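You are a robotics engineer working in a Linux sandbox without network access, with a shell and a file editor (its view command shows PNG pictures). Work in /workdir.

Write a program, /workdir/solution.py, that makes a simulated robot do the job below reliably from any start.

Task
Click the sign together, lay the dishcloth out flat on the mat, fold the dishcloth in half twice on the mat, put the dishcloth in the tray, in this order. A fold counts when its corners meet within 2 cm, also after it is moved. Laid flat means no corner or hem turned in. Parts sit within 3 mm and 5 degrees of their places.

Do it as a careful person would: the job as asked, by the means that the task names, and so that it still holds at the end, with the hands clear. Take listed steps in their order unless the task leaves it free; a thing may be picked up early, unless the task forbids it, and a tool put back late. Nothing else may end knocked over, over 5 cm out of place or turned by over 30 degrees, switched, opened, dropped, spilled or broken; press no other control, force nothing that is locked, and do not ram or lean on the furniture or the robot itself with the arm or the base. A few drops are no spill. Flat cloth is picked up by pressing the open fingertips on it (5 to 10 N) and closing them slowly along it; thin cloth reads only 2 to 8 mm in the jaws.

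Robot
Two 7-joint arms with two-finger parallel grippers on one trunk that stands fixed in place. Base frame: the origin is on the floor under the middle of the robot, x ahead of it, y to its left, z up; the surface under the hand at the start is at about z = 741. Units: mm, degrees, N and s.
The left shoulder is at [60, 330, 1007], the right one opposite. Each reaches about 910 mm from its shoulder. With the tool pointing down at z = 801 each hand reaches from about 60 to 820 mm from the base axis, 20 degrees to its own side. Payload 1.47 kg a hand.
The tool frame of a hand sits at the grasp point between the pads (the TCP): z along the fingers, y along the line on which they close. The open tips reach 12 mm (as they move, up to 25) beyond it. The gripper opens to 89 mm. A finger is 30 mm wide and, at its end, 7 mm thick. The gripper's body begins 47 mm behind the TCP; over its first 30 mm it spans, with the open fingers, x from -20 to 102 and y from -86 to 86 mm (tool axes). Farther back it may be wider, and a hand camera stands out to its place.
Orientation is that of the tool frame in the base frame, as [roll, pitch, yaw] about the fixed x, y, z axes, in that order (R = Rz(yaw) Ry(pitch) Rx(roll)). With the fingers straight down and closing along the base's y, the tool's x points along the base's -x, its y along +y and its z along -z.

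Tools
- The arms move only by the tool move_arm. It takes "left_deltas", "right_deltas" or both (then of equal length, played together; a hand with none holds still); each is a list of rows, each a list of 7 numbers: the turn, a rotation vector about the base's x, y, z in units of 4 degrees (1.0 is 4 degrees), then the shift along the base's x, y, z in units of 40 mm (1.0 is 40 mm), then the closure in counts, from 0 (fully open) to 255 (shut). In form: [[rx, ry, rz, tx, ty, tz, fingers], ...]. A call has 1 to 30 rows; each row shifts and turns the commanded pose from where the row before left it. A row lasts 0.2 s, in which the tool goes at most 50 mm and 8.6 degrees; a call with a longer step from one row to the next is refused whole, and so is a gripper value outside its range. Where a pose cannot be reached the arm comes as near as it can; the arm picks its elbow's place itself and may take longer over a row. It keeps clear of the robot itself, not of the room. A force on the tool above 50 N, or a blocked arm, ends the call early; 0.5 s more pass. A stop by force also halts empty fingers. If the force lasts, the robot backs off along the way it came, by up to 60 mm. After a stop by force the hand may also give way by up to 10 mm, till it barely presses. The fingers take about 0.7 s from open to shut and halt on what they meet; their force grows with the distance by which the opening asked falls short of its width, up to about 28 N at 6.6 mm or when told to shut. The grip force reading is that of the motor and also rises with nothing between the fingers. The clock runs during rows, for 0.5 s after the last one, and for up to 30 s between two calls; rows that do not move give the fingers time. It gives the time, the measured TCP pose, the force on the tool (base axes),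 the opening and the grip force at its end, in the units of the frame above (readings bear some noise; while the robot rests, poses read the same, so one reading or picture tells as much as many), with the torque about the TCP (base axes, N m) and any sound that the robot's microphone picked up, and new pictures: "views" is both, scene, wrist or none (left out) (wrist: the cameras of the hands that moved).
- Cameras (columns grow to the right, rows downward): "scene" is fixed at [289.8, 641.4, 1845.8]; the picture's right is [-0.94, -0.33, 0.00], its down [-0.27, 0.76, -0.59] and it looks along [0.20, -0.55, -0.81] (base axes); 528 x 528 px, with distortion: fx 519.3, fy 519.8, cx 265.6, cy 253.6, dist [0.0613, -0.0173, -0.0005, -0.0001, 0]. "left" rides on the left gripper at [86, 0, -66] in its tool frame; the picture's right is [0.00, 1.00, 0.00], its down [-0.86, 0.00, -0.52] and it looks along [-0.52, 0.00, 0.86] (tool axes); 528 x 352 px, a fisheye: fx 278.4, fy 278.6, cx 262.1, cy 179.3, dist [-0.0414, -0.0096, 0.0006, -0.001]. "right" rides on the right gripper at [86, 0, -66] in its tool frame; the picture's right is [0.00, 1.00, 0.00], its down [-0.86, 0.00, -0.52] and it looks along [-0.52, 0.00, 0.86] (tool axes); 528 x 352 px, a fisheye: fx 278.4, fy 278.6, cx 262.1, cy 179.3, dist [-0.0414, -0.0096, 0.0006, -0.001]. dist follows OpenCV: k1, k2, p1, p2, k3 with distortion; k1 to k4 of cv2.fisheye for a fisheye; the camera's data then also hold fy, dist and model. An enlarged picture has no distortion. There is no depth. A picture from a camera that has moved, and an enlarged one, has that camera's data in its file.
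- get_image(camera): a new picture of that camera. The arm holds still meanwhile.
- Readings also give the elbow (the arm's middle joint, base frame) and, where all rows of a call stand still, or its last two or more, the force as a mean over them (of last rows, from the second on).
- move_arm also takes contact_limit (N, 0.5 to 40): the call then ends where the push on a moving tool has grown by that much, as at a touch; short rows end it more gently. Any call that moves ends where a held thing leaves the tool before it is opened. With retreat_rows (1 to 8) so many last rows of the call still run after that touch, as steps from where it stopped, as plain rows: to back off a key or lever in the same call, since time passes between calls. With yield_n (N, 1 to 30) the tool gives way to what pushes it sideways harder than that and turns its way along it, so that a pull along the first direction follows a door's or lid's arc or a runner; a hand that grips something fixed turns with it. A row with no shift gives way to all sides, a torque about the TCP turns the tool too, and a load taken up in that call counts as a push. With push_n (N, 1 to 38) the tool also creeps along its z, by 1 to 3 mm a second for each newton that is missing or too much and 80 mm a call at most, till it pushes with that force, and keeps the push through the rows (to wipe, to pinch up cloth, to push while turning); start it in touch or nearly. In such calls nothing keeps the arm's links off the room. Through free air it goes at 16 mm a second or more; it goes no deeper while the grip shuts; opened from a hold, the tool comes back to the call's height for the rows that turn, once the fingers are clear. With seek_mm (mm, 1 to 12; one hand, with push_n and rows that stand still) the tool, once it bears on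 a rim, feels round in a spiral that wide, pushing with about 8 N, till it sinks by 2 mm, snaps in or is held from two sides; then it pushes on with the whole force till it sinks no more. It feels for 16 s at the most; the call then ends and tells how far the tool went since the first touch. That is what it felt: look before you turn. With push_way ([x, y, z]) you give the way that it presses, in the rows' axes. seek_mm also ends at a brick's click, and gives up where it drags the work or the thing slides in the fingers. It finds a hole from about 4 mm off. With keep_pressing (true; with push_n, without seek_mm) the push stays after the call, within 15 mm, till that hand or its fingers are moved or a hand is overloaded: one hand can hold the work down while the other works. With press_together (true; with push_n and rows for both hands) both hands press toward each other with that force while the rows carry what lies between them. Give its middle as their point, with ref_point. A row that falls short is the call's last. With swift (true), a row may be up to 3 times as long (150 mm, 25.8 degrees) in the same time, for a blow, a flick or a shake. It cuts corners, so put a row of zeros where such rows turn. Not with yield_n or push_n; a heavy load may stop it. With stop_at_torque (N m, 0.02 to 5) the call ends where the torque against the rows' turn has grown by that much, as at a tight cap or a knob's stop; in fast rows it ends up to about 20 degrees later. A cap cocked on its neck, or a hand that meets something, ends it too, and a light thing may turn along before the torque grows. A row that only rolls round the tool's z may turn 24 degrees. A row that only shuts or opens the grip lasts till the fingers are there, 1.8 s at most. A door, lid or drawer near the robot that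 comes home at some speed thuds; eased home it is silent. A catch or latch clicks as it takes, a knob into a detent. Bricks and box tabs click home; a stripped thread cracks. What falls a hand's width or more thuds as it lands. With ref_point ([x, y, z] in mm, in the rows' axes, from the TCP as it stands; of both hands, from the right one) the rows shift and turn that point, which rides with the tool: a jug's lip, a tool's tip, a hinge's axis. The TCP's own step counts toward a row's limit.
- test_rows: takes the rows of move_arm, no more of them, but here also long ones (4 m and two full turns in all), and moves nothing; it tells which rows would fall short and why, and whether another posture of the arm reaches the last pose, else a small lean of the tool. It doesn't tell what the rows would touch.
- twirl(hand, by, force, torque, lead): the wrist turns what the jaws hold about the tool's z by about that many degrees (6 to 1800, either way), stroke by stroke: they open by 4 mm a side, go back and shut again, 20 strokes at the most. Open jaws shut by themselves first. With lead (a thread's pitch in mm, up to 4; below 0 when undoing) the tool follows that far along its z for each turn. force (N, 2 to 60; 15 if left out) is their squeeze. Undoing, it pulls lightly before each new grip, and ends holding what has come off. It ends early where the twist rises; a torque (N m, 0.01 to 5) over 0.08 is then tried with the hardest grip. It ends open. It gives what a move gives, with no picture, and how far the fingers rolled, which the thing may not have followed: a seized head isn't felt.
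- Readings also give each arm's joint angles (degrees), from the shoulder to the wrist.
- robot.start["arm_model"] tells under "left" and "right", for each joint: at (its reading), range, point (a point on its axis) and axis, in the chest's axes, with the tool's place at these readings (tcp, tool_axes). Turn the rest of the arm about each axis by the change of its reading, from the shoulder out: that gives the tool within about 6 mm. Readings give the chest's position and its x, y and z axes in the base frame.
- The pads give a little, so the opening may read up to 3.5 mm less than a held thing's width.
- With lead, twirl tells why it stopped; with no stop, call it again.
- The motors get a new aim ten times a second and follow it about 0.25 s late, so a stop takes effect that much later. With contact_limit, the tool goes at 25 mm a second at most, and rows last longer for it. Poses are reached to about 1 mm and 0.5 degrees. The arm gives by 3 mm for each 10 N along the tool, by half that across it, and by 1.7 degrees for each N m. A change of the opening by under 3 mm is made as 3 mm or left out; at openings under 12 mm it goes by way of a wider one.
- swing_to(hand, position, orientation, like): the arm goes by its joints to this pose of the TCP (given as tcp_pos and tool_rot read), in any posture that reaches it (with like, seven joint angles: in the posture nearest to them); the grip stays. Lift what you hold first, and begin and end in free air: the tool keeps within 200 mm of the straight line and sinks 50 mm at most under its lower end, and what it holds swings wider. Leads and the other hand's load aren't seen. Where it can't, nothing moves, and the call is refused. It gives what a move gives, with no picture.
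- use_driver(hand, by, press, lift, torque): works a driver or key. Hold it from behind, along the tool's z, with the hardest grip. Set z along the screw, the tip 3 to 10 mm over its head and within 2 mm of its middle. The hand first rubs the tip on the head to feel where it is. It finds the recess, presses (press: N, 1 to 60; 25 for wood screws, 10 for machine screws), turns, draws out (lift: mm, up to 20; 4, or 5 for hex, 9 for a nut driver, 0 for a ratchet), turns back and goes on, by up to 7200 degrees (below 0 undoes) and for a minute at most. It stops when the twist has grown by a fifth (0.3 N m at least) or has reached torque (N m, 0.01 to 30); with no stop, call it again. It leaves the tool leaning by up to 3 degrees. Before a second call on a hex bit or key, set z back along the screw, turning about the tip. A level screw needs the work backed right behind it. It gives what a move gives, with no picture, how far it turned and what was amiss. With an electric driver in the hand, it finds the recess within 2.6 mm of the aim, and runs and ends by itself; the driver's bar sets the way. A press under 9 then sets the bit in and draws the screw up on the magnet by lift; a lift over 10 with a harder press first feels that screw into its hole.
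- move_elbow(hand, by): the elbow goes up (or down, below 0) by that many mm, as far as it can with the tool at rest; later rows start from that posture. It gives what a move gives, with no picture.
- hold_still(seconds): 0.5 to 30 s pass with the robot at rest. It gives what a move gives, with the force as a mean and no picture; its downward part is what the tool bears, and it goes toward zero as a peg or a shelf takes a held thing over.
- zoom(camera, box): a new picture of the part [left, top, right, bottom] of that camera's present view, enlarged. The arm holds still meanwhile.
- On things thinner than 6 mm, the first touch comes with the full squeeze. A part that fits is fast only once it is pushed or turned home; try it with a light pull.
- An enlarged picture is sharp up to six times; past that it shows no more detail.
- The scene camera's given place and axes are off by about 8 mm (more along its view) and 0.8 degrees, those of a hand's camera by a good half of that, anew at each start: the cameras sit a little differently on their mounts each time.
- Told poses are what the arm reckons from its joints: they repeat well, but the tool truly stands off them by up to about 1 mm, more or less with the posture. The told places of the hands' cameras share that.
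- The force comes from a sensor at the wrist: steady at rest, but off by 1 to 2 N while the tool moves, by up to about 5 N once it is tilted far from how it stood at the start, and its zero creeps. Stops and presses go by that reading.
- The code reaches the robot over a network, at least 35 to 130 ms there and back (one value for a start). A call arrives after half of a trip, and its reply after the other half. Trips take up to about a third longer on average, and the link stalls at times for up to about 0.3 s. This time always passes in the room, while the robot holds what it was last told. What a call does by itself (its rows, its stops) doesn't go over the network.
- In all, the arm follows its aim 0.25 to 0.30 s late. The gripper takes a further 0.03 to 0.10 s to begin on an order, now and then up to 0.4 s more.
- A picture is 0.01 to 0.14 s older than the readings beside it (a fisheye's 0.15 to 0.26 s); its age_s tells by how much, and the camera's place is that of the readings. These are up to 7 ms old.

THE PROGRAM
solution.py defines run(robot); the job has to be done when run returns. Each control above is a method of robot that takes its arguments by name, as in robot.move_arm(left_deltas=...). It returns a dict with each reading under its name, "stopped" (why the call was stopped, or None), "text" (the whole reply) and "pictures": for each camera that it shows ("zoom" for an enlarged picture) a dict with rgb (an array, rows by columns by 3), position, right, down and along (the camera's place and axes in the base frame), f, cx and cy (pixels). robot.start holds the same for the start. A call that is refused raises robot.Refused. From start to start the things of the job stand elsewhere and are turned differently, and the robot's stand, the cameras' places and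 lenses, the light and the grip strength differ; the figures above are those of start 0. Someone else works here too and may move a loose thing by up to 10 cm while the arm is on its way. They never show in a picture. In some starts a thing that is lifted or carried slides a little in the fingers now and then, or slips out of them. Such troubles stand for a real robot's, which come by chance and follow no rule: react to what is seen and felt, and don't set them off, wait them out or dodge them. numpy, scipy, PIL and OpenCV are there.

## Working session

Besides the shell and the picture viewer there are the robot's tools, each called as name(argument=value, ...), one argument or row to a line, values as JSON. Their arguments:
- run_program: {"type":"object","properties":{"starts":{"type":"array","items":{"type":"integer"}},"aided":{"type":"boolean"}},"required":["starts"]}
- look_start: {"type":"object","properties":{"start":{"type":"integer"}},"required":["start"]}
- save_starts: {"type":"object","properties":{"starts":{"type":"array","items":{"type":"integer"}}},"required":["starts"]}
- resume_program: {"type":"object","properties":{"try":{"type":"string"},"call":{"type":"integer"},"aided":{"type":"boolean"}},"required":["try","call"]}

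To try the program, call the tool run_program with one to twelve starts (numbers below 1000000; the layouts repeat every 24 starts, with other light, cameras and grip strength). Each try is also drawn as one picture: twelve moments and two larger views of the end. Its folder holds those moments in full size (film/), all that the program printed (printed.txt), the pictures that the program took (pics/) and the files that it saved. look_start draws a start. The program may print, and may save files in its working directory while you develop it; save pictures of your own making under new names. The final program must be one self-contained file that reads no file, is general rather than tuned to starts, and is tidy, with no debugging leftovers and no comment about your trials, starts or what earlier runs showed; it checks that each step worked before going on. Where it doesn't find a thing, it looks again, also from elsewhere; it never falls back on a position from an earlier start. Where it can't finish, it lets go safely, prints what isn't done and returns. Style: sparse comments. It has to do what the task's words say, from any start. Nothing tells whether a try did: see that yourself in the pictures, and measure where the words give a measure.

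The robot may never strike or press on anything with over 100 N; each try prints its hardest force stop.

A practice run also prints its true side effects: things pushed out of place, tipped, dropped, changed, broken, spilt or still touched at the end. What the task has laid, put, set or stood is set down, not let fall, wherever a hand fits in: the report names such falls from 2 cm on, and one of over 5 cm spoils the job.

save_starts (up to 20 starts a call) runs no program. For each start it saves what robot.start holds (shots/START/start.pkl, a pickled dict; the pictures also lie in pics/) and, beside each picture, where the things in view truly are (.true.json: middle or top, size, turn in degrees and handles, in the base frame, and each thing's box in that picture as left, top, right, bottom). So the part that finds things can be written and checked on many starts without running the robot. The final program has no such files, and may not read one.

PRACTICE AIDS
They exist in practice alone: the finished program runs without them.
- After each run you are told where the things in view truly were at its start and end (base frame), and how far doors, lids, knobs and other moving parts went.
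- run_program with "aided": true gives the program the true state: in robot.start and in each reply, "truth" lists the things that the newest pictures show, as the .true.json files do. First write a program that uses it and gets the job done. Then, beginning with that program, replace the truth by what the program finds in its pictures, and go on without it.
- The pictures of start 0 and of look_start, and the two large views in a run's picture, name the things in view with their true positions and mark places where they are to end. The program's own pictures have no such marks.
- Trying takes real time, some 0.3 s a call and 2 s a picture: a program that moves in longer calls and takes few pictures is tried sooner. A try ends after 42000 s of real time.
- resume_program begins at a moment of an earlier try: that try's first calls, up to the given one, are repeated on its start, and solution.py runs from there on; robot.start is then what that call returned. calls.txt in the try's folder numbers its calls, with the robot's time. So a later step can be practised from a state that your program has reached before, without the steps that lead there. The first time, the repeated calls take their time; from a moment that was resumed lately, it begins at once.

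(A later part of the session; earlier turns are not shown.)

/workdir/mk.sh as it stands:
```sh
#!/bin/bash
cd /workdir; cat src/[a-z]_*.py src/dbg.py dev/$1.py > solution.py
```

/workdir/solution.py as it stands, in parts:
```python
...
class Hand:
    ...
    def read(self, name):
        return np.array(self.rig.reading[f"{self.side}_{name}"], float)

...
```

```bash
cd /workdir && cat src/a_core.py
```

```text
"""Click the price sign together, then lay out, fold twice and put away the dishcloth."""
import collections
import functools
import itertools

import cv2
import numpy as np
from scipy.optimize import least_squares
from scipy.spatial.transform import Rotation

X, Y, Z = np.eye(3)
TABLE = 740.0
MAT = 741.0


class Failed(Exception):
    """A step did not work."""


# ---------------------------------------------------------------- geometry

def unit(v):
    v = np.asarray(v, float)
    return v / np.linalg.norm(v, axis=-1, keepdims=True)


def norm(v):
    return np.linalg.norm(v, axis=-1)


def sin(deg):
    return np.sin(np.radians(deg))


def cos(deg):
    return np.cos(np.radians(deg))


def wrap(deg, period=360):
    return (deg + period / 2) % period - period / 2


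def heading(deg):
    return np.array([cos(deg), sin(deg), 0.0])


def bearing(v):
    return np.degrees(np.arctan2(v[1], v[0]))


def at(p, z):
    return np.array([p[0], p[1], z], float)


def turn(axis, deg):
    return Rotation.from_rotvec(unit(axis) * np.radians(deg)).as_matrix()


def turn_between(R0, R1):
    return Rotation.from_matrix(R1 @ R0.T).as_rotvec(degrees=True)


def tool(azimuth, tilt=0.0, roll=0.0):
    """Fingers down, camera side toward the azimuth; a positive tilt points them to that side."""
    return turn(Z, azimuth) @ turn(Y, -tilt) @ turn(X, roll) @ np.diag([1.0, -1.0, -1.0])


def tip(width):
    """How far the fingertips reach beyond the TCP at this opening."""
    return 12 + 13 * np.sqrt(max(0.0, 1 - (width / 89) ** 2))


def ramp(n):
    return np.arange(1, n + 1) / n


def polyline(points, step):
    points = np.array(points, float)
    s = np.r_[0, np.cumsum(norm(np.diff(points, axis=0)))]
    marks = ramp(int(np.ceil(s[-1] / step))) * s[-1]
    return np.stack([np.interp(marks, s, column) for column in points.T], 1)


class Box:
    def __init__(self, centre, R, size):
        self.centre, self.R, self.half = np.array(centre, float), R, np.array(size, float) / 2

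    def distance(self, points):
        d = np.abs((points - self.centre) @ self.R) - self.half
        return norm(np.maximum(d, 0)) + np.minimum(d.max(-1), 0)

    def hides(self, origin, points, margin):
        start, ways = (origin - self.centre) @ self.R, (points - origin) @ self.R + 1e-9
        a, b = (-self.half - margin - start) / ways, (self.half + margin - start) / ways
        enter, leave = np.minimum(a, b).max(-1), np.maximum(a, b).min(-1)
        return (enter < leave) & (enter < 1) & (enter > 0)


def boxed(pieces, p, R):
    return [Box(p + R @ (piece.min(0) + piece.max(0)) / 2, R, np.ptp(piece, axis=0)) for piece in pieces]


def balls_in(low, high, radius):
    """Spheres (x, y, z, r) that line the inside of a box."""
    low, high = np.array(low) + radius, np.array(high) - radius
    axes = [np.linspace(a, b, 1 + int(np.ceil(abs(b - a) / (1.6 * radius) - 1e-6))) for a, b in zip(low, high)]
    return np.array([(*p, radius) for p in itertools.product(*axes)])


@functools.lru_cache(None)
def hand_shape(width):
    w, t = width / 2, tip(width)
    linkage = [(x, w + y, t - z, 10) for x in (-4, 4) for y, z in ((10, 46), (22, 55), (34, 64), (42 - w / 5, 68 + w / 4))]
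    finger = np.vstack([balls_in((-15, w, t - 14), (15, w + 7, t), 3.5),
                        balls_in((-15, w, t - 44), (15, w + 14, t - 13), 7), linkage])
    body = np.vstack([balls_in((-24, -51, -75), (24, 51, -46), 12),
                      balls_in((-36, -52, -175), (36, 52, -70), 26),
                      balls_in((-54, -18, -122), (-30, 18, -80), 12),
                      balls_in((76, -20, -102), (110, 20, -60), 14),
                      [(45, 0, -115, 12), (65, 0, -103, 12), (0, 0, -200, 44), (0, 0, -245, 48)]])
    return np.vstack([finger, finger * [1, -1, 1, 1], body])


# ---------------------------------------------------------------- kinematics

class Chain:
    """Batched kinematics of one arm, from the model that the robot tells."""

    def __init__(self, start, side):
        model = start["arm_model"][side]
        origin, axes = np.array(start["chest position"]), np.array(start["chest axes"])
        self.zero, self.limits = np.array(model["at"]), np.array(model["range"])
        self.points = np.array(model["point"]) @ axes + origin
        self.axes = unit(np.array(model["axis"]) @ axes)
        self.tcp = np.array(model["tcp"]) @ axes + origin
        self.frame = Rotation.from_matrix((np.array(model["tool_axes"]) @ axes).T).as_matrix()
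        self.skew = np.array([np.cross(np.eye(3), a) for a in self.axes])
        self.shoulder = self.points[0]

    def forward(self, q):
        d = np.radians(q - self.zero)[..., None, None]
        turns = np.eye(3) + np.sin(d) * self.skew + (1 - np.cos(d)) * (self.skew @ self.skew)
        R, t = np.tile(np.eye(3), (len(q), 1, 1)), np.zeros((len(q), 3))
        points, axes = np.empty((2, len(q), 7, 3))
        for i in range(7):
            points[:, i], axes[:, i] = R @ self.points[i] + t, R @ self.axes[i]
            R = R @ turns[:, i]
            t = points[:, i] - R @ self.points[i]
        return R @ self.tcp + t, R @ self.frame, points, axes

    def linearise(self, q, p, R):
        p0, R0, points, axes = self.forward(q)
        error = np.c_[p - p0, 200 * Rotation.from_matrix(R @ R0.swapaxes(1, 2)).as_rotvec()]
        return error, np.concatenate([np.cross(axes, p0[:, None] - points), 200 * axes], 2)

    def solve(self, p, R, q, relax=30):
        """Joint angles and a strain figure (above 10: out of reach) for each pose, starting from q."""
        weight = np.array([0, 0, 60, 0, 20, 0, 3.0])
        for i in range(relax + 12):
            error, Jt = self.linearise(q, p, R)
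            error *= np.minimum(1, 120 / (norm(error) + 1e-9))[:, None]
            pull = weight * (i < relax)
            step = np.linalg.solve(Jt @ Jt.swapaxes(1, 2) + np.diag(pull + 40),
                                   Jt @ error[..., None] - (pull * np.radians(q))[..., None])[..., 0]
            q = np.clip(q + np.clip(np.degrees(step), -20, 20), self.limits[:, 0] + 3, self.limits[:, 1] - 3)
        error, Jt = self.linearise(q, p, R)
        margin = np.minimum(q - self.limits[:, 0], self.limits[:, 1] - q)
        agility = np.linalg.svd(Jt, compute_uv=False)[:, -1]
        strain = ((q[:, 2] / 50) ** 2 + (q[:, 4] / 70) ** 2 + (q[:, 6] / 170) ** 2
                  + (np.maximum(0, 25 - margin) ** 2).sum(1) / 80
                  + (np.maximum(0, 50 - q[:, 3]) / 9) ** 2 + (np.maximum(0, 50 - agility) / 18) ** 2)
        return q, strain + np.where(norm(error) > 1, 100 + norm(error), 0)

    def postures(self, p, R):
        """The most relaxed posture, elbow up, for each pose."""
        p, R = np.reshape(p, (-1, 3)), np.reshape(R, (-1, 3, 3))
        out = p - 240 * R[:, :, 2] - self.shoulder
        base = np.degrees(np.arctan2(out[:, 1], out[:, 0])) * self.axes[0, 2].round()
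        seeds = np.array([(0, 10, 0, 105, q5, q6, q7) for q5, q6 in ((0, 60), (0, -40), (50, 40), (-50, 40))
                          for q7 in (-110, 0, 110)], float)
        q = np.tile(seeds, (len(p), 1))
        q[:, 0] = np.repeat(base, len(seeds))
        q, strain = self.solve(np.repeat(p, len(seeds), 0), np.repeat(R, len(seeds), 0), q)
        best = strain.reshape(len(p), -1).argmin(1) + np.arange(len(p)) * len(seeds)
        return q[best], strain[best]

    def links(self, q):
        """Spheres along the forearm and wrist."""
        points = self.forward(q)[2]
        t = np.linspace(0, 1, 7)[:, None]
        centres = points[:, 3, None] * (1 - t) + points[:, 4, None] * t
        return np.concatenate([centres, np.full((len(q), 7, 1), 50.0)], 2)


# ---------------------------------------------------------------- motion

class Rig:
    """The robot with its latest readings and what is known to stand around it."""

    def __init__(self, robot):
        self.robot, self.reading, self.settled = robot, robot.start, False
        self.fixtures, self.parts = {}, []
        self.left, self.right = self.hands = Hand(self, "left"), Hand(self, "right")

    def call(self, control, **arguments):
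        try:
            reply = getattr(self.robot, control)(**arguments)
        except self.robot.Refused as why:
            raise Failed(f"{control} was refused: {why}") from None
        if "left_tcp_pos" in reply:
            self.reading, self.settled = reply, control == "hold_still"
        return reply

    def settle(self):
        """Pictures lag behind the readings, so they only count once the arms have come to rest."""
        if not self.settled:
            self.call("hold_still", seconds=0.8)

    def play(self, tracks, **options):
        """Runs (position, orientation, opening) rows for each hand; None keeps a value. Returns why it stopped."""
        for first in range(0, len(next(iter(tracks.values()))), 30):
            before = {hand: (hand.aim_p, hand.aim_R) for hand in tracks}
            rows = {hand.side + "_deltas": [hand.row(*pose) for pose in track[first:first + 30]]
                    for hand, track in tracks.items()}
            try:
                stopped = self.call("move_arm", views="none", **rows, **options)["stopped"]
            except Failed:
                for hand, aim in before.items():
                    hand.aim_p, hand.aim_R = aim
                raise
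            for hand in tracks:
                if stopped or "push_n" in options or "yield_n" in options or norm(hand.p - hand.aim_p) > 15:
                    hand.aim_p = hand.p
                if stopped and norm(turn_between(hand.R, hand.aim_R)) > 1.5:
                    hand.aim_R = hand.R
            if stopped:
                return stopped
        return None

    def clearance(self, balls, ignore=(), floor=True):
        """Least gap between each set of spheres and the room."""
        gap = balls[..., 2] - TABLE if floor else np.full(balls.shape[:-1], 999.0)
        loose = [part.boxes() for part in self.parts if part not in ignore and not part.holder]
        for box in itertools.chain(*self.fixtures.values(), *loose):
            gap = np.minimum(gap, box.distance(balls[..., :3]))
        return (gap - balls[..., 3]).min(-1)


class Hand:
    def __init__(self, rig, side):
        self.rig, self.side = rig, side
        self.sign = 1 if side == "left" else -1
        self.chain = Chain(rig.robot.start, side)
        self.aim_p, self.aim_R = self.p, self.R
        self.opening = 0.0 if self.read("finger_force") > 10 else float(self.width)
        self.held, self.squeezed = None, 0.0
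        self.eye = Eye(self)

    def read(self, name):
        return np.array(self.rig.reading[f"{self.side}_{name}"], float)

    p = property(lambda self: self.read("tcp_pos"))
    R = property(lambda self: Rotation.from_euler("xyz", self.read("tool_rot"), degrees=True).as_matrix())
    q = property(lambda self: self.read("joint angles"))
    width = property(lambda self: self.read("gripper_width"))
    force = property(lambda self: self.read("ft_force"))
    torque = property(lambda self: self.read("wrist_torque"))
    other = property(lambda self: self.rig.right if self.sign > 0 else self.rig.left)

    def outward(self, p):
        return bearing(p - self.chain.shoulder)

    def row(self, p, R, opening):
        p = self.aim_p if p is None else np.array(p, float)
        R = self.aim_R if R is None else R
        self.opening = self.opening if opening is None else float(opening)
        row = [*turn_between(self.aim_R, R) / 4, *(p - self.aim_p) / 40, np.clip(255 * (1 - self.opening / 89), 0, 255)]
        self.aim_p, self.aim_R = p, R
        return [float(v) for v in row]

    def play(self, track, **options):
        return self.rig.play({self: track}, **options)

    def line(self, p=None, R=None, opening=None, step=25.0, rows=None):
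        p = self.aim_p if p is None else np.array(p, float)
        spin = np.zeros(3) if R is None else turn_between(self.aim_R, R)
        rows = rows or int(max(1, np.ceil(norm(p - self.aim_p) / step), np.ceil(norm(spin) / 6)))
        return [(self.aim_p + (p - self.aim_p) * t,
                 Rotation.from_rotvec(spin * t, degrees=True).as_matrix() @ self.aim_R, opening) for t in ramp(rows)]

    def move(self, p=None, R=None, opening=None, step=25.0, rest=0):
        """A straight move through free air, which has to arrive."""
        p, R = self.aim_p if p is None else p, self.aim_R if R is None else R
        for _ in range(2):
            stopped = self.play(self.line(p, R, opening, step) + [(None, None, None)] * rest)
            if stopped:
                break
            if norm(self.p - p) < 3 and norm(turn_between(self.R, R)) < 2:
                return
            self.aim_p, self.aim_R = self.p, self.R
        raise Failed(f"the {self.side} hand did not arrive: {stopped or 'out of reach'}")

    def grip(self, opening):
        if opening != self.opening:
            self.play([(None, None, opening)] + [(None, None, None)] * (2 if opening == 0 else 0))

    def shape(self, p, R, opening):
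        balls = np.vstack([hand_shape(round(float(opening))), *([self.held.balls()] if self.held else [])])
        centres = np.einsum("nij,kj->nki", np.reshape(R, (-1, 3, 3)), balls[:, :3]) + np.reshape(p, (-1, 1, 3))
        return np.concatenate([centres, np.broadcast_to(balls[:, 3:], (*centres.shape[:2], 1))], 2)

    def body(self, q, opening):
        p, R = self.chain.forward(q)[:2]
        return np.concatenate([self.shape(p, R, opening), self.chain.links(q)], 1)

    def room(self, q, opening, ignore=()):
        """Least gap to the room and to the other arm in each posture."""
        mine = self.body(q, opening)
        theirs = self.other.body(self.other.q[None], self.other.width)[0]
        large, theirs = mine[:, mine[0, :, 3] > 10], theirs[theirs[:, 3] > 10]
        apart = norm(large[:, :, None, :3] - theirs[:, :3]) - large[:, :, None, 3] - theirs[:, 3]
        return np.minimum(self.rig.clearance(mine, ignore), apart.min((1, 2)) - 25)

    def route(self, goal):
        """Postures from here to the goal that keep clear, raising the arm where needed."""
        start, best = self.q, None
        ends = self.room(np.array([start, goal]), self.width).min()
        for lift, fold in ((0, 0), (12, 0), (20, 15), (32, 20), (45, 35)):
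            up = np.array([0, -lift, 0, fold, 0, 0, 0.0])
            via = [start, goal] if lift == 0 else [start, *np.clip([start + up, goal + up], *(self.chain.limits + [6, -6]).T), goal]
            gap = self.room(polyline(via, 4), self.width).min()
            if best is None or gap > best[0]:
                best = gap, via
            if gap > min(30, ends - 2):
                break
        if best[0] < min(6, ends - 2):
            raise Failed(f"no clear way for the {self.side} arm")
        return best[1]

    def swing(self, q):
        """Goes to a posture along the joints' straight line, in parts that the robot takes as given."""
        start = self.q
        p = self.chain.forward(start + (q - start) * np.linspace(0, 1, 13)[:, None])[0]
        bulge = norm(p - np.linspace(p[0], p[-1], 13)).max()
        if bulge > 120 or p[:, 2].min() < min(p[0, 2], p[-1, 2]) - 30:
            self.swing((start + q) / 2)
            return self.swing(q)
        p, R = (v[0] for v in self.chain.forward(q[None])[:2])
        try:
            stopped = self.rig.call("swing_to", hand=self.side, position=p.tolist(), like=q.tolist(),
                                    orientation=Rotation.from_matrix(R).as_euler("xyz", degrees=True).tolist())["stopped"]
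        except Failed:
            if np.abs(q - start).max() < 25:
                raise
            self.swing((start + q) / 2)
            return self.swing(q)
        self.aim_p, self.aim_R = (self.p, self.R) if stopped else (p, R)
        if stopped:
            raise Failed(f"the {self.side} arm was stopped: {stopped}")

    def go(self, p, R, q=None):
        if q is None:
            (q,), (strain,) = self.chain.postures(p, R)
            if strain > 100:
                raise Failed(f"the {self.side} arm cannot reach {np.round(p)}")
        if np.abs(q - self.q).max() < 12 and self.room(polyline([self.q, q + 1e-3], 3), self.width).min() > 10:
            return self.move(p, R)
        for posture in self.route(q)[1:]:
            self.swing(posture)

    def home_in(self, p, R):
        """Corrects for the play in the joints."""
        self.move(p, R, step=10, rest=2)
        if norm(self.p - p) > 0.4:
            self.move(self.aim_p + p - self.p, rest=2)

    def park(self):
        p = np.array([330, self.sign * 600, 1010.0])
        if norm(self.p - p) > 20:
            self.go(p, tool(self.outward(p)))
```

```bash
cd /workdir && cat src/b_view.py src/c_fit.py src/d_parts.py
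```

```text
# ---------------------------------------------------------------- cameras

class View:
    """A hand camera's picture; the mount is a turn and a shift that correct the told camera, in tool axes."""

    def __init__(self, picture, p, R, width, mount=np.zeros(6)):
        self.picture, self.p, self.R, self.width = picture, p, R, float(width)
        self.rgb = picture["rgb"].astype(np.float32)
        self.size = np.array(self.rgb.shape[1::-1])
        self.focal = np.array([picture["f"], picture.get("fy", picture["f"])])
        self.middle = np.array([picture["cx"], picture["cy"]])
        self.fisheye = picture["dist"] if picture.get("model") == "fisheye" else None
        self.mounted(mount)

    def mounted(self, mount):
        twist = Rotation.from_rotvec(self.R @ mount[3:], degrees=True).as_matrix()
        self.origin = self.picture["position"] + self.R @ mount[:3]
        self.axes = np.array([self.picture[k] for k in ("right", "down", "along")]) @ twist.T
        return self

    def project(self, points):
        q = (points - self.origin) @ self.axes.T
        if self.fisheye is None:
            return q[..., :2] / np.maximum(q[..., 2:], 1) * self.focal + self.middle
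        r = norm(q[..., :2])[..., None] + 1e-9
        angle = np.minimum(np.arctan2(r, q[..., 2:]), 1.4)
        return q[..., :2] / r * angle * np.polyval([*self.fisheye[::-1], 1], angle ** 2) * self.focal + self.middle

    def rays(self, pixels):
        q = (np.asarray(pixels, float) - self.middle) / self.focal
        if self.fisheye is None:
            return unit(np.concatenate([q, np.ones_like(q[..., :1])], -1)) @ self.axes
        angle = r = norm(q)[..., None] + 1e-9
        for _ in range(6):
            angle = r / np.polyval([*self.fisheye[::-1], 1], angle ** 2)
        return np.concatenate([q / r * np.sin(angle), np.cos(angle)], -1) @ self.axes

    def onto(self, pixels, z):
        rays = self.rays(pixels)
        return self.origin + rays * (z - self.origin[2]) / np.minimum(rays[..., 2:], -1e-3)


class Eye:
    def __init__(self, hand):
        self.hand, self.mount, self.calibrated = hand, np.zeros(6), False
        start = hand.rig.robot.start
        first = start["pictures"].get(hand.side) or hand.rig.call("get_image", camera=hand.side)["pictures"][hand.side]
        self.lens = View(first, hand.p, hand.R, hand.width)
        self.place = hand.R.T @ (first["position"] - hand.p)
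        self.axis = hand.R.T @ first["along"]

    def view(self, picture):
        return View(picture, self.hand.p, self.hand.R, self.hand.width, self.mount)

    def wide(self):
        self.hand.rig.settle()
        return self.view(self.hand.rig.call("get_image", camera=self.hand.side)["pictures"][self.hand.side])

    def zoom(self, point, size):
        """An enlarged picture about this many millimetres across."""
        hand, lens = self.hand, self.lens.mounted(self.mount)
        hand.rig.settle()
        point = lens.p + lens.R @ hand.R.T @ (point - hand.p)
        half = np.clip(np.arctan(size / 2 / norm(point - lens.origin)) * lens.focal[0], 30, lens.size[1] / 2 - 1)
        middle = np.clip(lens.project(point), half, lens.size - half)
        box = [int(v) for v in (*(middle - half), *(middle + half))]
        return self.view(hand.rig.call("zoom", camera=hand.side, box=box)["pictures"]["zoom"])

    def pose(self, point, R, distance, pitch=0.0):
        """Where the TCP has to be to see the point at this distance, so many degrees above the picture's middle."""
        return point - R @ (turn(Y, pitch) @ self.axis * distance + self.place)

    def vantages(self, point, azimuths, tilts, distances, pitch=12.0):
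        """Reachable, clear poses (p, R, q, strain) from which the point is seen."""
        hand = self.hand
        poses = [(self.pose(point, tool(azimuth, tilt), distance, pitch), tool(azimuth, tilt))
                 for azimuth in azimuths for tilt in tilts for distance in distances]
        q, strain = hand.chain.postures(*map(np.array, zip(*poses)))
        clear = hand.room(q, hand.width) > 12
        return [(*pose, q[i], strain[i]) for i, pose in enumerate(poses) if clear[i] and strain[i] < 9]
# ---------------------------------------------------------------- outlines

def block(x, y, z):
    return np.array(list(itertools.product(x, y, z)), float)


def barrel(rings, x=0.0):
    """A convex body of revolution about z, from (radius, height) pairs."""
    return np.array([(x + r * cos(a), r * sin(a), z) for r, z in rings for a in range(0, 360, 15)])


def fingers(width):
    w, t = width / 2, tip(width)
    pieces = (block((-15, 15), (w, w + 7), (t - 40, t)), block((-10, 10), (w + 7, w + 14), (t - 40, t - 13)),
              block((-18, 18), (w - 1, w + 21), (t - 52, t - 33)), block((-19, 19), (max(w - 8, 2), w + 34), (t - 66, t - 50)),
              block((-20, 20), (max(w - 22, 0), w + 52), (t - 90, t - 62)))
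    return [piece * (1, side, 1) for piece in pieces for side in (1, -1)]


PALM = [block((-52, 38), (-52, 52), (-260, -46)), block((30, 110), (-20, 20), (-125, -60))]


def placed(pieces, p, R):
    return [piece @ R.T + p for piece in pieces]


def stencil(view, pieces, margin=0.0):
    """The pixels that convex pieces cover, grown by a margin in pixels."""
    mask = np.zeros(view.rgb.shape[:2], np.uint8)
    for piece in pieces:
        if ((piece - view.origin) @ view.axes[2]).min() < 5:
            continue
        hull = cv2.convexHull(np.clip(view.project(piece) * 8, -30000, 30000).round().astype(np.int32))
        cv2.fillConvexPoly(mask, hull, 1, shift=3)
    return cv2.distanceTransform(1 - mask, cv2.DIST_L2, 3) <= margin


def own_hand(view, margin):
    return stencil(view, placed(fingers(view.width), view.p, view.R), margin)


def sample(image, pixels):
    pixels = np.asarray(pixels, np.float32)
    flat = pixels.reshape(len(pixels), -1, 2)
    values = cv2.remap(image.astype(np.float32), flat, None, cv2.INTER_LINEAR, borderMode=cv2.BORDER_REPLICATE)
    return values.reshape(pixels.shape[:-1] + image.shape[2:])


def outline(view, pieces, screens, spacing):
    """Points on the outline of convex pieces that no screening box hides, and the outward normals in the picture."""
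    flat = [view.project(piece).astype(np.float32) for piece in pieces]
    orders = [cv2.convexHull(corners, returnPoints=False)[:, 0] for corners in flat]
    points, normals = [], []
    for i, (piece, order) in enumerate(zip(pieces, orders)):
        for a, b in zip(order, np.roll(order, -1)):
            n = int(norm(piece[b] - piece[a]) / spacing + 0.6)
            along = flat[i][b] - flat[i][a]
            if n == 0 or norm(along) < 1.5:
                continue
            normal = unit([along[1], -along[0]])
            line = piece[a] + (piece[b] - piece[a]) * (ramp(n) - 0.5 / n)[:, None]
            for point, outside in zip(line, (view.project(line) + 2 * normal).tolist()):
                if all(j == i or cv2.pointPolygonTest(flat[j][orders[j]], outside, False) < 0 for j in range(len(pieces))):
                    points.append(point)
                    normals.append(normal)
    points, normals = np.reshape(points, (-1, 3)), np.reshape(normals, (-1, 2))
    pixels = view.project(points)
    shown = ((pixels > 3) & (pixels < view.size - 4)).all(1)
    for box in screens:
        shown &= ~box.hides(view.origin, points, 1.5)
    return points[shown], normals[shown]


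def edges(likeness, pixels, normals, reach):
    """Offset and height of the steepest fall in likeness along each normal."""
    t = np.arange(-int(reach) - 4, int(reach) + 5)
    across = normals[:, None, None, ::-1] * (1, -1) * np.array([-2, 0, 2])[:, None]
    profile = sample(likeness, pixels[:, None, None] + normals[:, None, None] * t[:, None, None] + across).mean(2)
    fall = (profile[:, :-6] + 2 * profile[:, 1:-5] + 2 * profile[:, 2:-4]
            - 2 * profile[:, 4:-2] - 2 * profile[:, 5:-1] - profile[:, 6:]) / 5
    t = t[3:-3]
    best = 1 + (fall * (1 - 0.3 * (t / t[-1]) ** 2))[:, 1:-1].argmax(1)
    a, b, c = (fall[np.arange(len(best)), best + k] for k in (-1, 0, 1))
    return t[best] + np.clip((a - c) / (2 * np.minimum(a - 2 * b + c, -1e-6)), -1, 1), b


def fit(sights, p, R, freedom, reaches=(6, 4, 2, 1, 0.7), contrast=0.12, spacing=1.5):
    """Moves a model till its outline lies on the edges in the pictures.

    A sight is (view, likeness, screens, pieces); freedom is how far the model may be expected to shift and turn
    along its own axes. Returns the pose and the share of the outline that an edge confirms.
    """
    freedom, state, support = np.array(freedom, float), np.zeros(6), 0.0

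    def pose(v):
        return p + R @ (v[:3] * freedom[:3]), R @ Rotation.from_rotvec(v[3:] * freedom[3:], degrees=True).as_matrix()

    for reach in reaches:
        p1, R1 = pose(state)
        found, heights = [], []
        for view, likeness, screens, pieces in sights:
            points, normals = outline(view, placed(pieces, p1, R1), screens, spacing)
            if len(points):
                scale = view.focal[0] / norm(points - view.origin)
                offsets, height = edges(likeness, view.project(points), normals, max(2, reach * scale.mean()))
                found.append((view, (points - p1) @ R1, view.project(points) + normals * offsets[:, None], normals / scale[:, None]))
                heights.append(height)
        if sum(map(len, heights)) < 12:
            return p1, R1, 0.0
        heights = np.concatenate(heights)
        weights = np.clip(heights / contrast - 0.5, 0, 1)

        def misses(v):
            p2, R2 = pose(v)
            return np.concatenate([((view.project(local @ R2.T + p2) - target) * normal).sum(1) for view, local, target, normal in found])

        for _ in range(4):
            miss = misses(state)
            J = np.stack([(misses(state + 1e-3 * d) - miss) / 1e-3 for d in np.eye(6)], 1)
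            weight = weights / (1 + (miss / (0.3 * reach)) ** 2) ** 2 / (0.6 * reach) ** 2
            state = state - np.linalg.solve(J.T @ (J * weight[:, None]) + np.eye(6), J.T @ (weight * miss) + state)
        support = np.mean((np.abs(misses(state)) < reach) & (heights > contrast))
    return *pose(state), support


# ---------------------------------------------------------------- the parts of the sign

def tint(view, weights, blur=0.7):
    """A weighted sum of the logarithms of red, green and blue."""
    return np.log(cv2.GaussianBlur(view.rgb, (0, 0), blur) + 4) @ np.float32(weights)


Grip = collections.namedtuple("Grip", "take hold width firm drawback")
WARM, RED, YELLOW, DARK, BRIGHT = (1, 0, -1), (1, -1, 0), (0, 1, -1), (0, 0, -1), (1, 0, 0)


class Part:
    """Its own x runs along it and its z points up in the finished sign; the origin is in the middle of its underside."""

    solid, handles, spins, colour, travel = [], [], (0, 180), DARK, 11

    def __init__(self, p, R):
        self.holder, self.host, self.local = None, None, (np.array(p, float), R)

    @property
    def pose(self):
        carrier = self.holder or self.host
        return self.local if carrier is None else (carrier.p + carrier.R @ self.local[0], carrier.R @ self.local[1])

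    def place(self, p, R, holder=None, host=None):
        self.holder, self.host = holder, host
        carrier = holder or host
        self.local = (p, R) if carrier is None else (carrier.R.T @ (p - carrier.p), carrier.R.T @ R)

    p = property(lambda self: self.pose[0])
    R = property(lambda self: self.pose[1])
    height = property(lambda self: max(piece[:, 2].max() for piece in self.solid))
    centre = property(lambda self: self.p + self.R[:, 2] * self.height / 2)
    name = property(lambda self: type(self).__name__.lower())

    def pieces(self):
        return placed(self.solid, *self.pose)

    def boxes(self):
        return boxed(self.solid, *self.pose)

    def balls(self):
        balls = np.vstack([balls_in(piece.min(0) - 1, piece.max(0) + 1, 6) for piece in self.solid])
        return np.c_[balls[:, :3] @ self.local[1].T + self.local[0], balls[:, 3]]

    def look(self):
        """The pieces whose outline shows in a picture, and the tint that shows it."""
        return self.solid, self.colour

    def rests(self, spot):
        """Poses in which it can be put aside."""
        return [(spot, turn(Z, yaw)) for yaw in range(0, 360, 30)]

    def stances(self):
        """The orientations that it may take on as the fingers close, each with its drawback."""
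        return [(self.R, 0.0)]

    def leans(self):
        return range(-60, 61, 10)

    def grips(self):
        p, R = self.pose
        floor = min(piece[:, 2].min() for piece in self.pieces())
        grips = []
        for (middle, size, firm), (stance, drawback), axis in itertools.product(self.handles, self.stances(), range(3)):
            width = size[axis]
            if abs(stance[2, axis]) > 0.3 or width > 80:
                continue
            for y, lean in itertools.product((stance[:, axis], -stance[:, axis]), self.leans()):
                z = turn(y, lean) @ unit(y * y[2] - Z)
                axes = np.stack([np.cross(y, z), y, z], 1)
                tips = p + stance @ middle + 10 * z
                lowest = tips[2] - 15 * abs(axes[2, 0]) - (width / 2 + 12) * abs(y[2])
                tcp = tips + Z * max(0, floor + 1.3 - lowest) - tip(width) * z
                awkward = drawback + (width > 40) + 2 * (not firm) + (lean / 45) ** 2 * (self.name != "post")
                grips.append(Grip((R.T @ (tcp - p), R.T @ axes), (stance.T @ (tcp - p), stance.T @ axes),
                                  width, firm and width < 40, awkward))
        return grips


class Foot(Part):
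    solid = [block((-55, 55), (-27.5, 27.5), (0, 14)), *(barrel([(4.4, 14), (4.4, 25)], x) for x in (-32, 32))]
    face = np.vstack([block((d - 55, 55 - d), (d - 27.5, 27.5 - d), (z,)) for d, z in ((0.25, 11.3), (0.9, 13), (3, 14))])

    def look(self):
        return [self.face], WARM


class Post(Part):
    """Polished: only what faces up shows, for the rest mirrors the table."""

    solid = [barrel([(9, 0), (9, 60)]), barrel([(4.4, 60), (4.4, 68.5), (3, 71)])]
    handles = [((0, 0, 35), (18, 18, 71), True), ((0, 0, 14), (18, 18, 99), False), ((0, 0, 52), (18, 18, 99), False)]
    spins = range(0, 360, 20)
    upright = property(lambda self: self.R[2, 2] > 0.8)

    def look(self):
        if self.upright:
            return [barrel([(9, 60)]), self.solid[1]], BRIGHT
        up = self.R[2]
        side = unit(np.cross(up, Z))
        arc = [s * side * across + up * height for across, height in ((7.3, 3), (6.4, 6.4), (3.4, 8.3)) for s in (1, -1)]
        return [np.array([q * scale + Z * z for q in arc for z in ends]) for scale, ends in ((1, (0, 60)), (0.55, (60, 70.5)))], WARM

    def rests(self, spot):
        return [(spot + Z * 9 - heading(yaw) * 35, turn(Z, yaw) @ turn(Y, 90)) for yaw in range(0, 360, 30)]

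    def stances(self):
        if self.upright:
            return [(self.R @ turn(Z, spin), 0.0) for spin in range(0, 90, 15)]
        level = turn(Z, bearing(self.R[:, 2])) @ turn(Y, 90)
        return [(level @ turn(Z, spin), (spin / 9) ** 2) for spin in (-14, -7, 0, 7, 14)]

    def leans(self):
        return (-70, -55, 55, 70) if self.upright else (-35, -20, 0, 20, 35)


class Frame(Part):
    solid = [block((-46.7, 46.7), (-9.8, 9.8), (0, 17)), *(block((38 * s, 47 * s), (-4.4, 4.4), (17, 55.5)) for s in (1, -1))]
    handles = [((0, 0, 8.5), (94, 20, 17), True), *(((x, 0, 42), (9, 99, 28), False) for x in (42.5, -42.5))]


class Card(Part):
    solid, travel = [block((-42, 42), (-0.8, 0.8), (0, 60))], 39
    handles = [((0, 0, 49), (84, 2, 22), True)]

    def look(self):
        return [block((-42, 42), (-0.7, 0.7), (0 if self.holder else 13, 60))], YELLOW

    def rests(self, spot):
        return []

    def stances(self):
        return [(turn(Z, bearing(self.R[:, 0])) @ turn(X, lean), (lean / 4) ** 2) for lean in (-6, -3, 0, 3, 6)]


class Clip(Part):
    solid, colour, travel = [block((-34.8, 34.8), (-5.9, 5.9), (0, 29.7))], RED, 10
    handles = [((0, 0, 18), (70, 12, 24), True)]


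class Block(Part):
    solid = [block((-38, 38), (-14, 14), (0, 20))]


def screens(rig, part):
    """What may stand between a camera and this part."""
    return ([box for other in rig.parts if other is not part for box in other.boxes()]
            + [box for hand in rig.hands for box in boxed(fingers(hand.width) + PALM, hand.p, hand.R)])


def measure(rig, part, views, shift, twist, reaches=(8, 5, 3, 2, 1, 0.6), axes=np.eye(3)):
    """Fits the part to the pictures; it may shift and twist by about so much along the given axes. Returns the support."""
    pieces, colour = part.look()
    p, R = part.pose
    pivot = part.centre
    local = [(piece - pivot) @ axes for piece in placed(pieces, p, R)]
    sights = [(view, tint(view, colour), screens(rig, part), local) for view in views]
    p1, R1, support = fit(sights, pivot, axes, np.maximum([*shift, *twist], 0.01), reaches)
    if support > 0.5:
        part.place(p1 + R1 @ axes.T @ (p - pivot), R1 @ axes.T @ R, part.holder, part.host)
    return support


def calibrate(hand, foot):
    """Finds how the camera really sits on the hand, from views of the foot's top."""
    eye, (p, R) = hand.eye, foot.pose
    spots = eye.vantages(p, hand.outward(p) + np.arange(-90, 91, 30), (15, 35, 55), (215, 260))
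    chosen = sorted(spots, key=lambda spot: spot[3])[:1]
    for _ in range(min(6, len(spots) - 1)):
        chosen.append(max(spots, key=lambda spot: min(norm(turn_between(spot[1], other[1])) for other in chosen) - spot[3]))
    seen = []
    for spot in sorted(chosen, key=lambda spot: spot[2][6]):
        hand.go(*spot[:3])
        view = eye.zoom(p, 165)
        p1, R1, support = fit([(view, tint(view, WARM), screens(hand.rig, foot), [foot.face])], p, R,
                              (8, 8, 8, 2, 2, 3), (16, 12, 8, 5, 3, 2, 1, 0.6, 0.4), spacing=2)
        if support > 0.6:
            seen.append((view, view.project(foot.face @ R1.T + p1)))
    if len(seen) < 4:
        raise Failed("the foot is not where it was seen")

    def misses(v):
        face = foot.face @ (turn(Z, v[9]) @ R).T + p + v[6:9]
        return np.ravel([(view.mounted(v[:6]).project(face) - corners) * norm(p - view.origin) / view.focal[0]
                         for view, corners in seen])

    v = least_squares(lambda v: np.r_[misses(v) / 0.4, v[:3] / 4, v[3:6] / 0.4, v[8] / 0.5], np.zeros(10), loss="soft_l1").x
    if misses(v).std() > 0.8:
        raise Failed("the views of the foot do not agree")
    eye.mount, eye.calibrated = v[:6], True
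    foot.place(at(p + v[6:9], TABLE), turn(Z, v[9]) @ R)
```

```bash
cd /workdir && cat src/f_plan.py src/g_sign.py src/dbg.py dev/e39.py tmp/lib.py
```

```text
# ---------------------------------------------------------------- choosing grips

HOVER = 50.0


def compose(pose, local):
    return pose[0] + pose[1] @ local[0], pose[1] @ local[1]


def opening_for(width):
    return float(np.clip(width + 15, 28, 89))


def effort(hand, grips, poses, part=None):
    """How hard each grip is in each pose, infinite if impossible: as the part is taken, or as the given part is held."""
    cost, free = np.full((len(grips), len(poses)), np.inf), []
    for (i, grip), (j, pose) in itertools.product(enumerate(grips), enumerate(poses)):
        p, R = compose(pose, grip.hold if part else grip.take)
        if norm(p - 240 * R[:, 2] - hand.chain.shoulder) > 760 or R[2, 2] > -0.1:
            continue
        balls = hand.shape(p + np.outer((0, 0.4, 1), Z * HOVER), np.tile(R, (3, 1, 1)), opening_for(grip.width))
        above = balls[0, :, 2] - balls[0, :, 3] - TABLE
        gap = hand.rig.clearance(balls, [part], floor=False).min()
        if gap > 2 and above.min() > -1 and above[balls[0, :, 3] > 8].min() > 5:
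            free.append((i, j, p, R, max(0, 6 - gap) / 2))
    if free:
        i, j, p, R, tight = map(np.array, zip(*free))
        q, strain = hand.chain.postures(p, R)
        strain = np.maximum(strain, hand.chain.solve(p + Z * HOVER, R, q, relax=0)[1])
        clear = hand.rig.clearance(hand.chain.links(q), [part]) > 10
        cost[i, j] = np.where((strain < 25) & clear, strain + tight, np.inf)
    return cost


def best_few(hand, grips, cost, count):
    order = np.argsort(cost)[:min(count, np.isfinite(cost).sum())]
    return hand, [grips[i] for i in order], np.array(cost)[order]


def cheapest(ways, poses, part):
    """For each pose, the (cost, hand, grip) that brings the part there best."""
    best = [(np.inf, None, None)] * len(poses)
    for hand, grips, cost in ways:
        total = effort(hand, grips, poses, part) + cost[:, None]
        for j in range(len(poses) if grips else 0):
            if total[:, j].min() < best[j][0]:
                best[j] = total[:, j].min(), hand, grips[total[:, j].argmin()]
    return best


def plan(rig, part, seat, spot):
    """Hand, grip, pose and whether that is the seat; if not, it is a pose on the spot from which the seat is in reach."""
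    seats = [(seat[0], seat[1] @ turn(Z, spin)) for spin in part.spins]
    grips = part.grips()
    costs = [(hand, effort(hand, grips, [part.pose])[:, 0] + [grip.drawback for grip in grips]) for hand in rig.hands]
    firm = [best_few(hand, grips, np.where([grip.firm for grip in grips], cost, np.inf), 20) for hand, cost in costs]
    plans = [(*way, pose, True) for way, pose in zip(cheapest(firm, seats, part), seats)]
    rests = part.rests(spot)
    if min(way[0] for way in plans) > 9 and rests:
        finals = [grip for grip in type(part)(*rests[0]).grips() if grip.firm and grip.drawback < 2]
        onward = [best_few(hand, finals, effort(hand, finals, seats, part).min(1) + [grip.drawback for grip in finals], 4)
                  for hand in rig.hands]
        first = cheapest([best_few(hand, grips, cost, 8) for hand, cost in costs], rests, part)
        for (cost, hand, grip), then, pose in zip(first, cheapest(onward, rests, part), rests):
            plans.append((0.6 * (cost + then[0]) + 5, hand, grip, pose, False))
    best = min(plans, key=lambda way: way[0])
    if best[0] > 60:
        raise Failed(f"no hand can take the {part.name}")
    return best[1:]


# ---------------------------------------------------------------- handling the parts

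def inspect(rig, part):
    """Measures a loose part from close by."""
    for hand in sorted(rig.hands, key=lambda hand: norm(part.p - hand.chain.shoulder)):
        hand.other.park()
        spots = hand.eye.vantages(part.centre, hand.outward(part.p) + np.array([-35, 0, 35]), (20, 35, 50), (240,))
        for spot in sorted(spots, key=lambda spot: spot[3] + 8 * (1 + spot[1][2, 2]))[:2]:
            hand.go(*spot[:3])
            if settle_on(rig, part, [hand.eye.zoom(part.centre, 150)], 8):
                return
    raise Failed(f"the {part.name} is not where it was seen")


def settle_on(rig, part, views, reach):
    """Fits a part that rests on the table."""
    lean = 3 if part.name == "card" else 0
    return measure(rig, part, views, (reach, reach, 0.3), (lean, 0, reach), [r for r in (12, 8, 5, 3, 2, 1, 0.6) if r <= 1.5 * reach],
                   turn(Z, bearing(part.R[:, 0]))) > 0.6


def pick(hand, part, grip):
    p, R = compose(part.pose, grip.take)
    hand.other.park()
    hand.grip(opening_for(grip.width))
    hand.go(p + Z * HOVER, R)
    if not settle_on(hand.rig, part, [hand.eye.zoom(part.centre, 130)], 4):
        raise Failed(f"the {part.name} has been moved")
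    p, R = compose(part.pose, grip.take)
    hand.move(p + Z * 35, R, rest=1)
    hand.play(hand.line(p, step=5), contact_limit=5)
    if hand.p[2] < p[2] + 3:
        hand.grip(0)
    if not -4.5 < hand.width - grip.width < 2.5 or hand.width < 0.3:
        hand.grip(opening_for(grip.width))
        hand.move(hand.aim_p + Z * HOVER)
        raise Failed(f"the {part.name} was not gripped")
    R = hand.R @ grip.hold[1].T
    part.place(hand.p - R @ grip.hold[0], R, holder=hand)
    hand.held, hand.squeezed = part, float(hand.width)
    hand.move(hand.aim_p + Z * 18, step=4)
    hand.move(hand.aim_p + Z * (HOVER - 18), step=12)


def still_held(hand):
    if hand.width < hand.squeezed - min(2, hand.squeezed / 2):
        part, hand.held = hand.held, None
        hand.rig.parts.remove(part)
        raise Failed(f"the {part.name} slipped out of the fingers")


def tool_for(hand, pose):
    """The pose of the tool that brings the held part to this pose."""
    p, R = hand.held.local
    return pose[0] - pose[1] @ R.T @ p, pose[1] @ R.T


def let_go(hand, pose, host=None):
    hand.grip(opening_for(hand.squeezed))
    hand.held.place(*pose, host=host)
    hand.held = None
    hand.move(hand.aim_p + Z * HOVER, step=12)


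def set_down(hand, pose):
    p, R = tool_for(hand, pose)
    hand.go(p + Z * HOVER, R)
    still_held(hand)
    hand.move(p + Z * 14)
    hand.play(hand.line(p - Z * 3, step=3), contact_limit=2.5)
    let_go(hand, pose)


def watch(hand, point):
    """Brings the other hand's camera to look at the point along this hand's closing line."""
    watcher = hand.other
    watcher.grip(89)
    spots = watcher.eye.vantages(point, watcher.outward(point) + np.arange(-60, 61, 20), (50, 65, 78), (270, 340), 8)
    arm = hand.body(hand.q[None], hand.width)[0]
    arm = arm[arm[:, 3] > 10]

    def drawback(spot):
        camera = spot[0] + spot[1] @ watcher.eye.place
        line = np.linspace(camera, point, 12)[:-1, None]
        gap = (norm(line - arm[:, :3]) - arm[:, 3]).min()
        return (spot[3] + 12 * (1 - abs(unit(point - camera) @ hand.R[:, 1])) + max(0, 30 - gap) / 4
                + max(0, 45 - watcher.room(spot[2][None], 89)[0]) / 4)

    if not spots:
        raise Failed("the other hand finds no place to watch from")
    watcher.go(*min(spots, key=drawback)[:3])


def sight_in(hand, foot, host):
    """Measures the held part and the sign with both cameras."""
    rig, part = hand.rig, hand.held
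    views = [eye.zoom(part.centre, 140) for eye in (hand.eye, hand.other.eye)]
    if measure(rig, part, views, (4, 0.5, 4), (0.3, 4, 0.3), axes=hand.R) < 0.5:
        raise Failed(f"the {part.name} cannot be made out in the hand")
    views = [eye.zoom(foot.centre, 170) for eye in (hand.eye, hand.other.eye)]
    if not settle_on(rig, foot, views, 6):
        raise Failed("the foot has been moved")
    if host is not foot:
        views = [eye.zoom(host.centre, 140) for eye in (hand.eye, hand.other.eye)]
        if measure(rig, host, views, (0.7, 0.7, 0.7), (0.7, 0.3, 0.5), (3, 2, 1, 0.6), host.R) < 0.5:
            raise Failed(f"the {host.name} is not in its place")


def click_in(hand, foot, host, seat):
    """Fits the held part into its seat, which is given in the host's frame."""
    part = hand.held
    p, R = tool_for(hand, compose(host.pose, seat))
    hand.go(p + Z * HOVER, R)
    still_held(hand)
    watch(hand, (part.centre + compose(host.pose, seat)[0]) / 2)
    sight_in(hand, foot, host)
    pose = compose(host.pose, seat)
    p, R = tool_for(hand, pose)
    for across in (0, 0.8, -0.8, 1.6, -1.6):
        aim = p + host.R[:, 1] * across
        hand.home_in(aim + Z * (part.travel + 5), R)
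        hand.play(hand.line(hand.aim_p - Z * (part.travel + 6), step=2), contact_limit=3)
        print(part.name, across, 'left', hand.p - p, hand.force)
        if hand.p[2] - p[2] < part.travel - 3.5:
            break
    else:
        raise Failed(f"the {part.name} does not go in")
    for force in (8, 14, 20, 27, 34):
        hand.play([(None, None, None)] * 6, push_n=force, push_way=[0, 0, -1])
        show(hand, force); print('   ', hand.p - p)
        if "snap" in hand.rig.reading["text"]:
            break
    hand.play([(None, None, None)] * 10, push_n=2, push_way=[0, 0, -1]); show(hand, 'unload')
    let_go(hand, pose, host)

# ======== development only
import pickle, time
np.set_printoptions(precision=2, suppress=True, linewidth=200)
LOG = []
_call = Rig.call
def _logged(self, control, **a):
    r = _call(self, control, **a); LOG.append(r); return r
Rig.call = _logged
def show(h, tag=''):
    r = h.rig.reading; s = h.side
    extra = ' / '.join(l for l in r['text'].split('\n') if l and not l.startswith(('left_', 'right_', 'chest', 'time', 'left joints', 'right joints')))
    print(tag, '#%d' % len(LOG), 't', r['time'], s[0], r[s + '_tcp_pos'], r[s + '_tool_rot'], 'F', r[s + '_ft_force'], 'T', r[s + '_wrist_torque'], 'w', r[s + '_gripper_width'], 'q', np.round(r[s + '_joint angles']).astype(int).tolist(), extra)
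def truth(rig, name, say=True):
    for r in LOG[::-1] + [rig.robot.start]:
        t = [t for t in r.get('truth') or [] if t['name'] == name]
        if t:
            if say: print('  T', name, [(k.get('centre', k.get('top')), k.get('yaw'), k.get('tilt'), k.get('foot_top_z')) for k in t])
            return t
def dzoom(h, P, size):
    p, R = h.p, h.R
    Q = np.array([[0, 1, 0], [-.8567, 0, -.5158], [-.5158, 0, .8567]]) @ (R.T @ (P - p) - [86, 0, -66])
    r = np.hypot(Q[0], Q[1]) + 1e-9; th = np.arctan2(r, Q[2]); d = th * (1 - .0414 * th ** 2)
    u = 278 * d * Q[:2] / r + [264, 176]; hw = min(174, size / 2 / norm(Q) * 278); u = np.clip(u, hw, [528 - hw, 352 - hw])
    return h.rig.call('zoom', camera=h.side, box=[int(u[0] - hw), int(u[1] - hw), int(u[0] + hw), int(u[1] + hw)])['pictures']['zoom']
def dlook(P, yaw, elev, dist):
    R = tool(yaw, 90 - elev + 31)
    return np.array(P) - R @ [-.5158, 0, .8567] * dist - R @ [86, 0, -66], R
def nextcfg():
    L = open('/workdir/dev/cfgs.txt').read().strip().split('\n'); open('/workdir/dev/cfgs.txt', 'w').write('\n'.join(L[1:]) + '\n'); print('CFG', L[0]); return eval('dict(%s)' % L[0])
def true_part(t):
    cls={'sign foot':Foot,'sign post':Post,'card frame':Frame,'offer card':Card,'header clip':Clip,'card block':Block}[t['name']]
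    R=turn(Z,t['yaw'])
    if cls is Post and t['tilt']>45: R=R@turn(Y,90)
    if cls is Card: R=R@turn(X,-t['tilt'])
    q=cls(np.zeros(3),R); q.place(np.array(t['centre'],float)-R[:,2]*q.height/2,R)
    if cls in (Foot,Frame,Block) and q.p[2]<745: q.place(at(q.p,TABLE),R)
    return q
def true_scene(rig,T):
    M=np.array(T['mat'][0]['top']); F=at(M+[225,100,0],740)
    rig.parts=[Foot(F,turn(Z,-90))]+[true_part(t) for n in ('sign post','card frame','offer card','header clip') for t in T[n]]
    c=T['offer card'][0]; rig.parts.append(Block(at(np.array(c['centre'])-heading(c['yaw']+90)*1.5,TABLE),turn(Z,c['yaw'])))
    t=T['show tray'][0]; rig.fixtures['tray']=[Box(at(t['top'],771),turn(Z,t['yaw']),(275,407,63))]
    t=T['leaflet'][0] if 'leaflet' in T else dict(centre=F+[185,30,0],yaw=-90)
    c=np.array(t['centre'],float); R=turn(Z,t['yaw'])
    rig.fixtures['leaflet']=[Box(at(c,873)+R@[0,s*46,0],R@turn(X,s*19),(420,10,282)) for s in (1,-1)]
    return M
_measure=measure; SHOTS=[]
def measure(rig,part,views,*a,**k):
    p0,R0=part.centre,part.R; s=_measure(rig,part,views,*a,**k)
    print('  meas #%d'%len(LOG),part.name,'sup %.2f'%s,part.centre.round(1),'d',(part.centre-p0).round(1),turn_between(R0,part.R).round(1))
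    for v in views:
        im=(255*(v.rgb/255)**.7).astype(np.uint8); pts,_=outline(v,placed(part.look()[0],*part.pose),screens(rig,part),2)
        for u in v.project(pts): cv2.circle(im,tuple((u*8).round().astype(int).tolist()),11,(0,255,0),-1,shift=3)
        cv2.putText(im,'%d %s %.2f'%(len(LOG),part.name,s),(5,30),0,1,(255,0,255),2); cv2.imwrite('m%03d.jpg'%len(SHOTS),im[...,::-1]); SHOTS.append(0)
    return s
def all_truth(rig):
    T={}
    for r in [rig.robot.start]+LOG:
        for t in r.get('truth') or []: T.setdefault(t['name'],{})[tuple(np.round(np.array(t.get('centre',t.get('top')))/30)) if 'post' in t['name'] else 0]=t
    return {k:list(v.values()) for k,v in T.items()}
def run(robot):
    rig=Rig(robot); L,Rr=rig.hands
    Rr.park()
    for h in (L,Rr):
        R=tool(0,31); h.go(h.eye.pose(at((640,h.sign*170),TABLE),R,390),R); h.eye.wide(); h.park()
    M=true_scene(rig,all_truth(rig)); foot=rig.parts[0]
    for h in (L,Rr): h.other.park(); calibrate(h,foot); print(h.eye.mount.round(2).tolist(),foot.p)
    post1,post2,frame,card,clip=rig.parts[1:6]
    for part,host,seat in ((post1,foot,(32,0,14)),(post2,foot,(-32,0,14)),(frame,foot,(0,0,74)),(card,frame,(0,0,17)),(clip,card,(0,0,50))):
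        while not part.host:
            inspect(rig,part)
            hand,grip,pose,final=plan(rig,part,compose(host.pose,(np.array(seat,float),np.eye(3))),M+[0,-40,0])
            print('PLAN #%d'%len(LOG),part.name,hand.side,final)
            pick(hand,part,grip); print('width',hand.width)
            if final: click_in(hand,foot,host,(np.array(seat,float),host.R.T@pose[1]))
            else: set_down(hand,pose)
            hand.other.eye.wide(); truth(rig,{'post':'sign post','frame':'card frame','card':'offer card','clip':'header clip'}[part.name])
    for h in (L,Rr): h.park()
import glob,pickle
exec(''.join(open(f).read() for f in sorted(glob.glob('/workdir/src/[a-z]_*.py')))+open('/workdir/src/dbg.py').read())
class Fake:
    def __init__(s,n): s.start=pickle.load(open(f'/workdir/shots/{n}/start.pkl','rb'))
def survey(n):
    d=glob.glob(f'/workdir/runs/04[45]_start{n+24}/out.pkl')[0]; o=pickle.load(open(d,'rb'))
    T={}
    for t in o.pop('truth'): T.setdefault(t['name'],[]).append(t)
    return {k:View(*v) for k,v in o.items()},T
def save(name,ims,cols,W=1600):
    ims=[np.clip(i,0,255).astype(np.uint8) for i in ims]; ims=[cv2.cvtColor(i,cv2.COLOR_GRAY2RGB) if i.ndim==2 else i for i in ims]
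    h=max(i.shape[0] for i in ims); w=max(i.shape[1] for i in ims); out=np.zeros((h*((len(ims)+cols-1)//cols),w*cols,3),np.uint8)
    for k,i in enumerate(ims): out[h*(k//cols):,w*(k%cols):][:i.shape[0],:i.shape[1]]=i
    if out.shape[1]>W: out=cv2.resize(out,(W,out.shape[0]*W//out.shape[1]),interpolation=cv2.INTER_AREA)
    cv2.imwrite('/workdir/tmp/'+name,out[...,::-1])
def closeups(n):
    o=pickle.load(open(f'/workdir/runs/046_start{n}/out.pkl','rb')); return {k:View(*v) for k,v in o.items()}
def overlay(v,pieces,hidden=None,g=.6,sp=1.5):
    im=(255*(v.rgb/255)**g).astype(np.uint8).copy()
    pts,nr=outline(v,pieces,hidden or [],sp)
    for u in v.project(pts): cv2.circle(im,tuple((u*8).round().astype(int).tolist()),9,(255,255,0),-1,shift=3)
    return im
def dark(v): return -np.log(cv2.GaussianBlur(v.rgb[...,2],(0,0),.8)+12)
import json
def picview(f,mount,width=89):
    j=json.load(open(f[:-3]+'json')); pic={k:(np.array(v) if not isinstance(v,str) else v) for k,v in j.items()}; pic['rgb']=cv2.imread(f)[...,::-1]
    A=np.array([j[k] for k in ('right','down','along')]); R=A.T@np.array([[0,1,0],[-cos(31.1),0,-sin(31.1)],[-sin(31.1),0,cos(31.1)]])
    return View(pic,pic['position']-R@[86,0,-66],R,width,np.array(mount))
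```

```bash
cd /workdir && ./mk.sh e39 && python3 -c "import ast;ast.parse(open('solution.py').read())"
```

```text
(no output)
```

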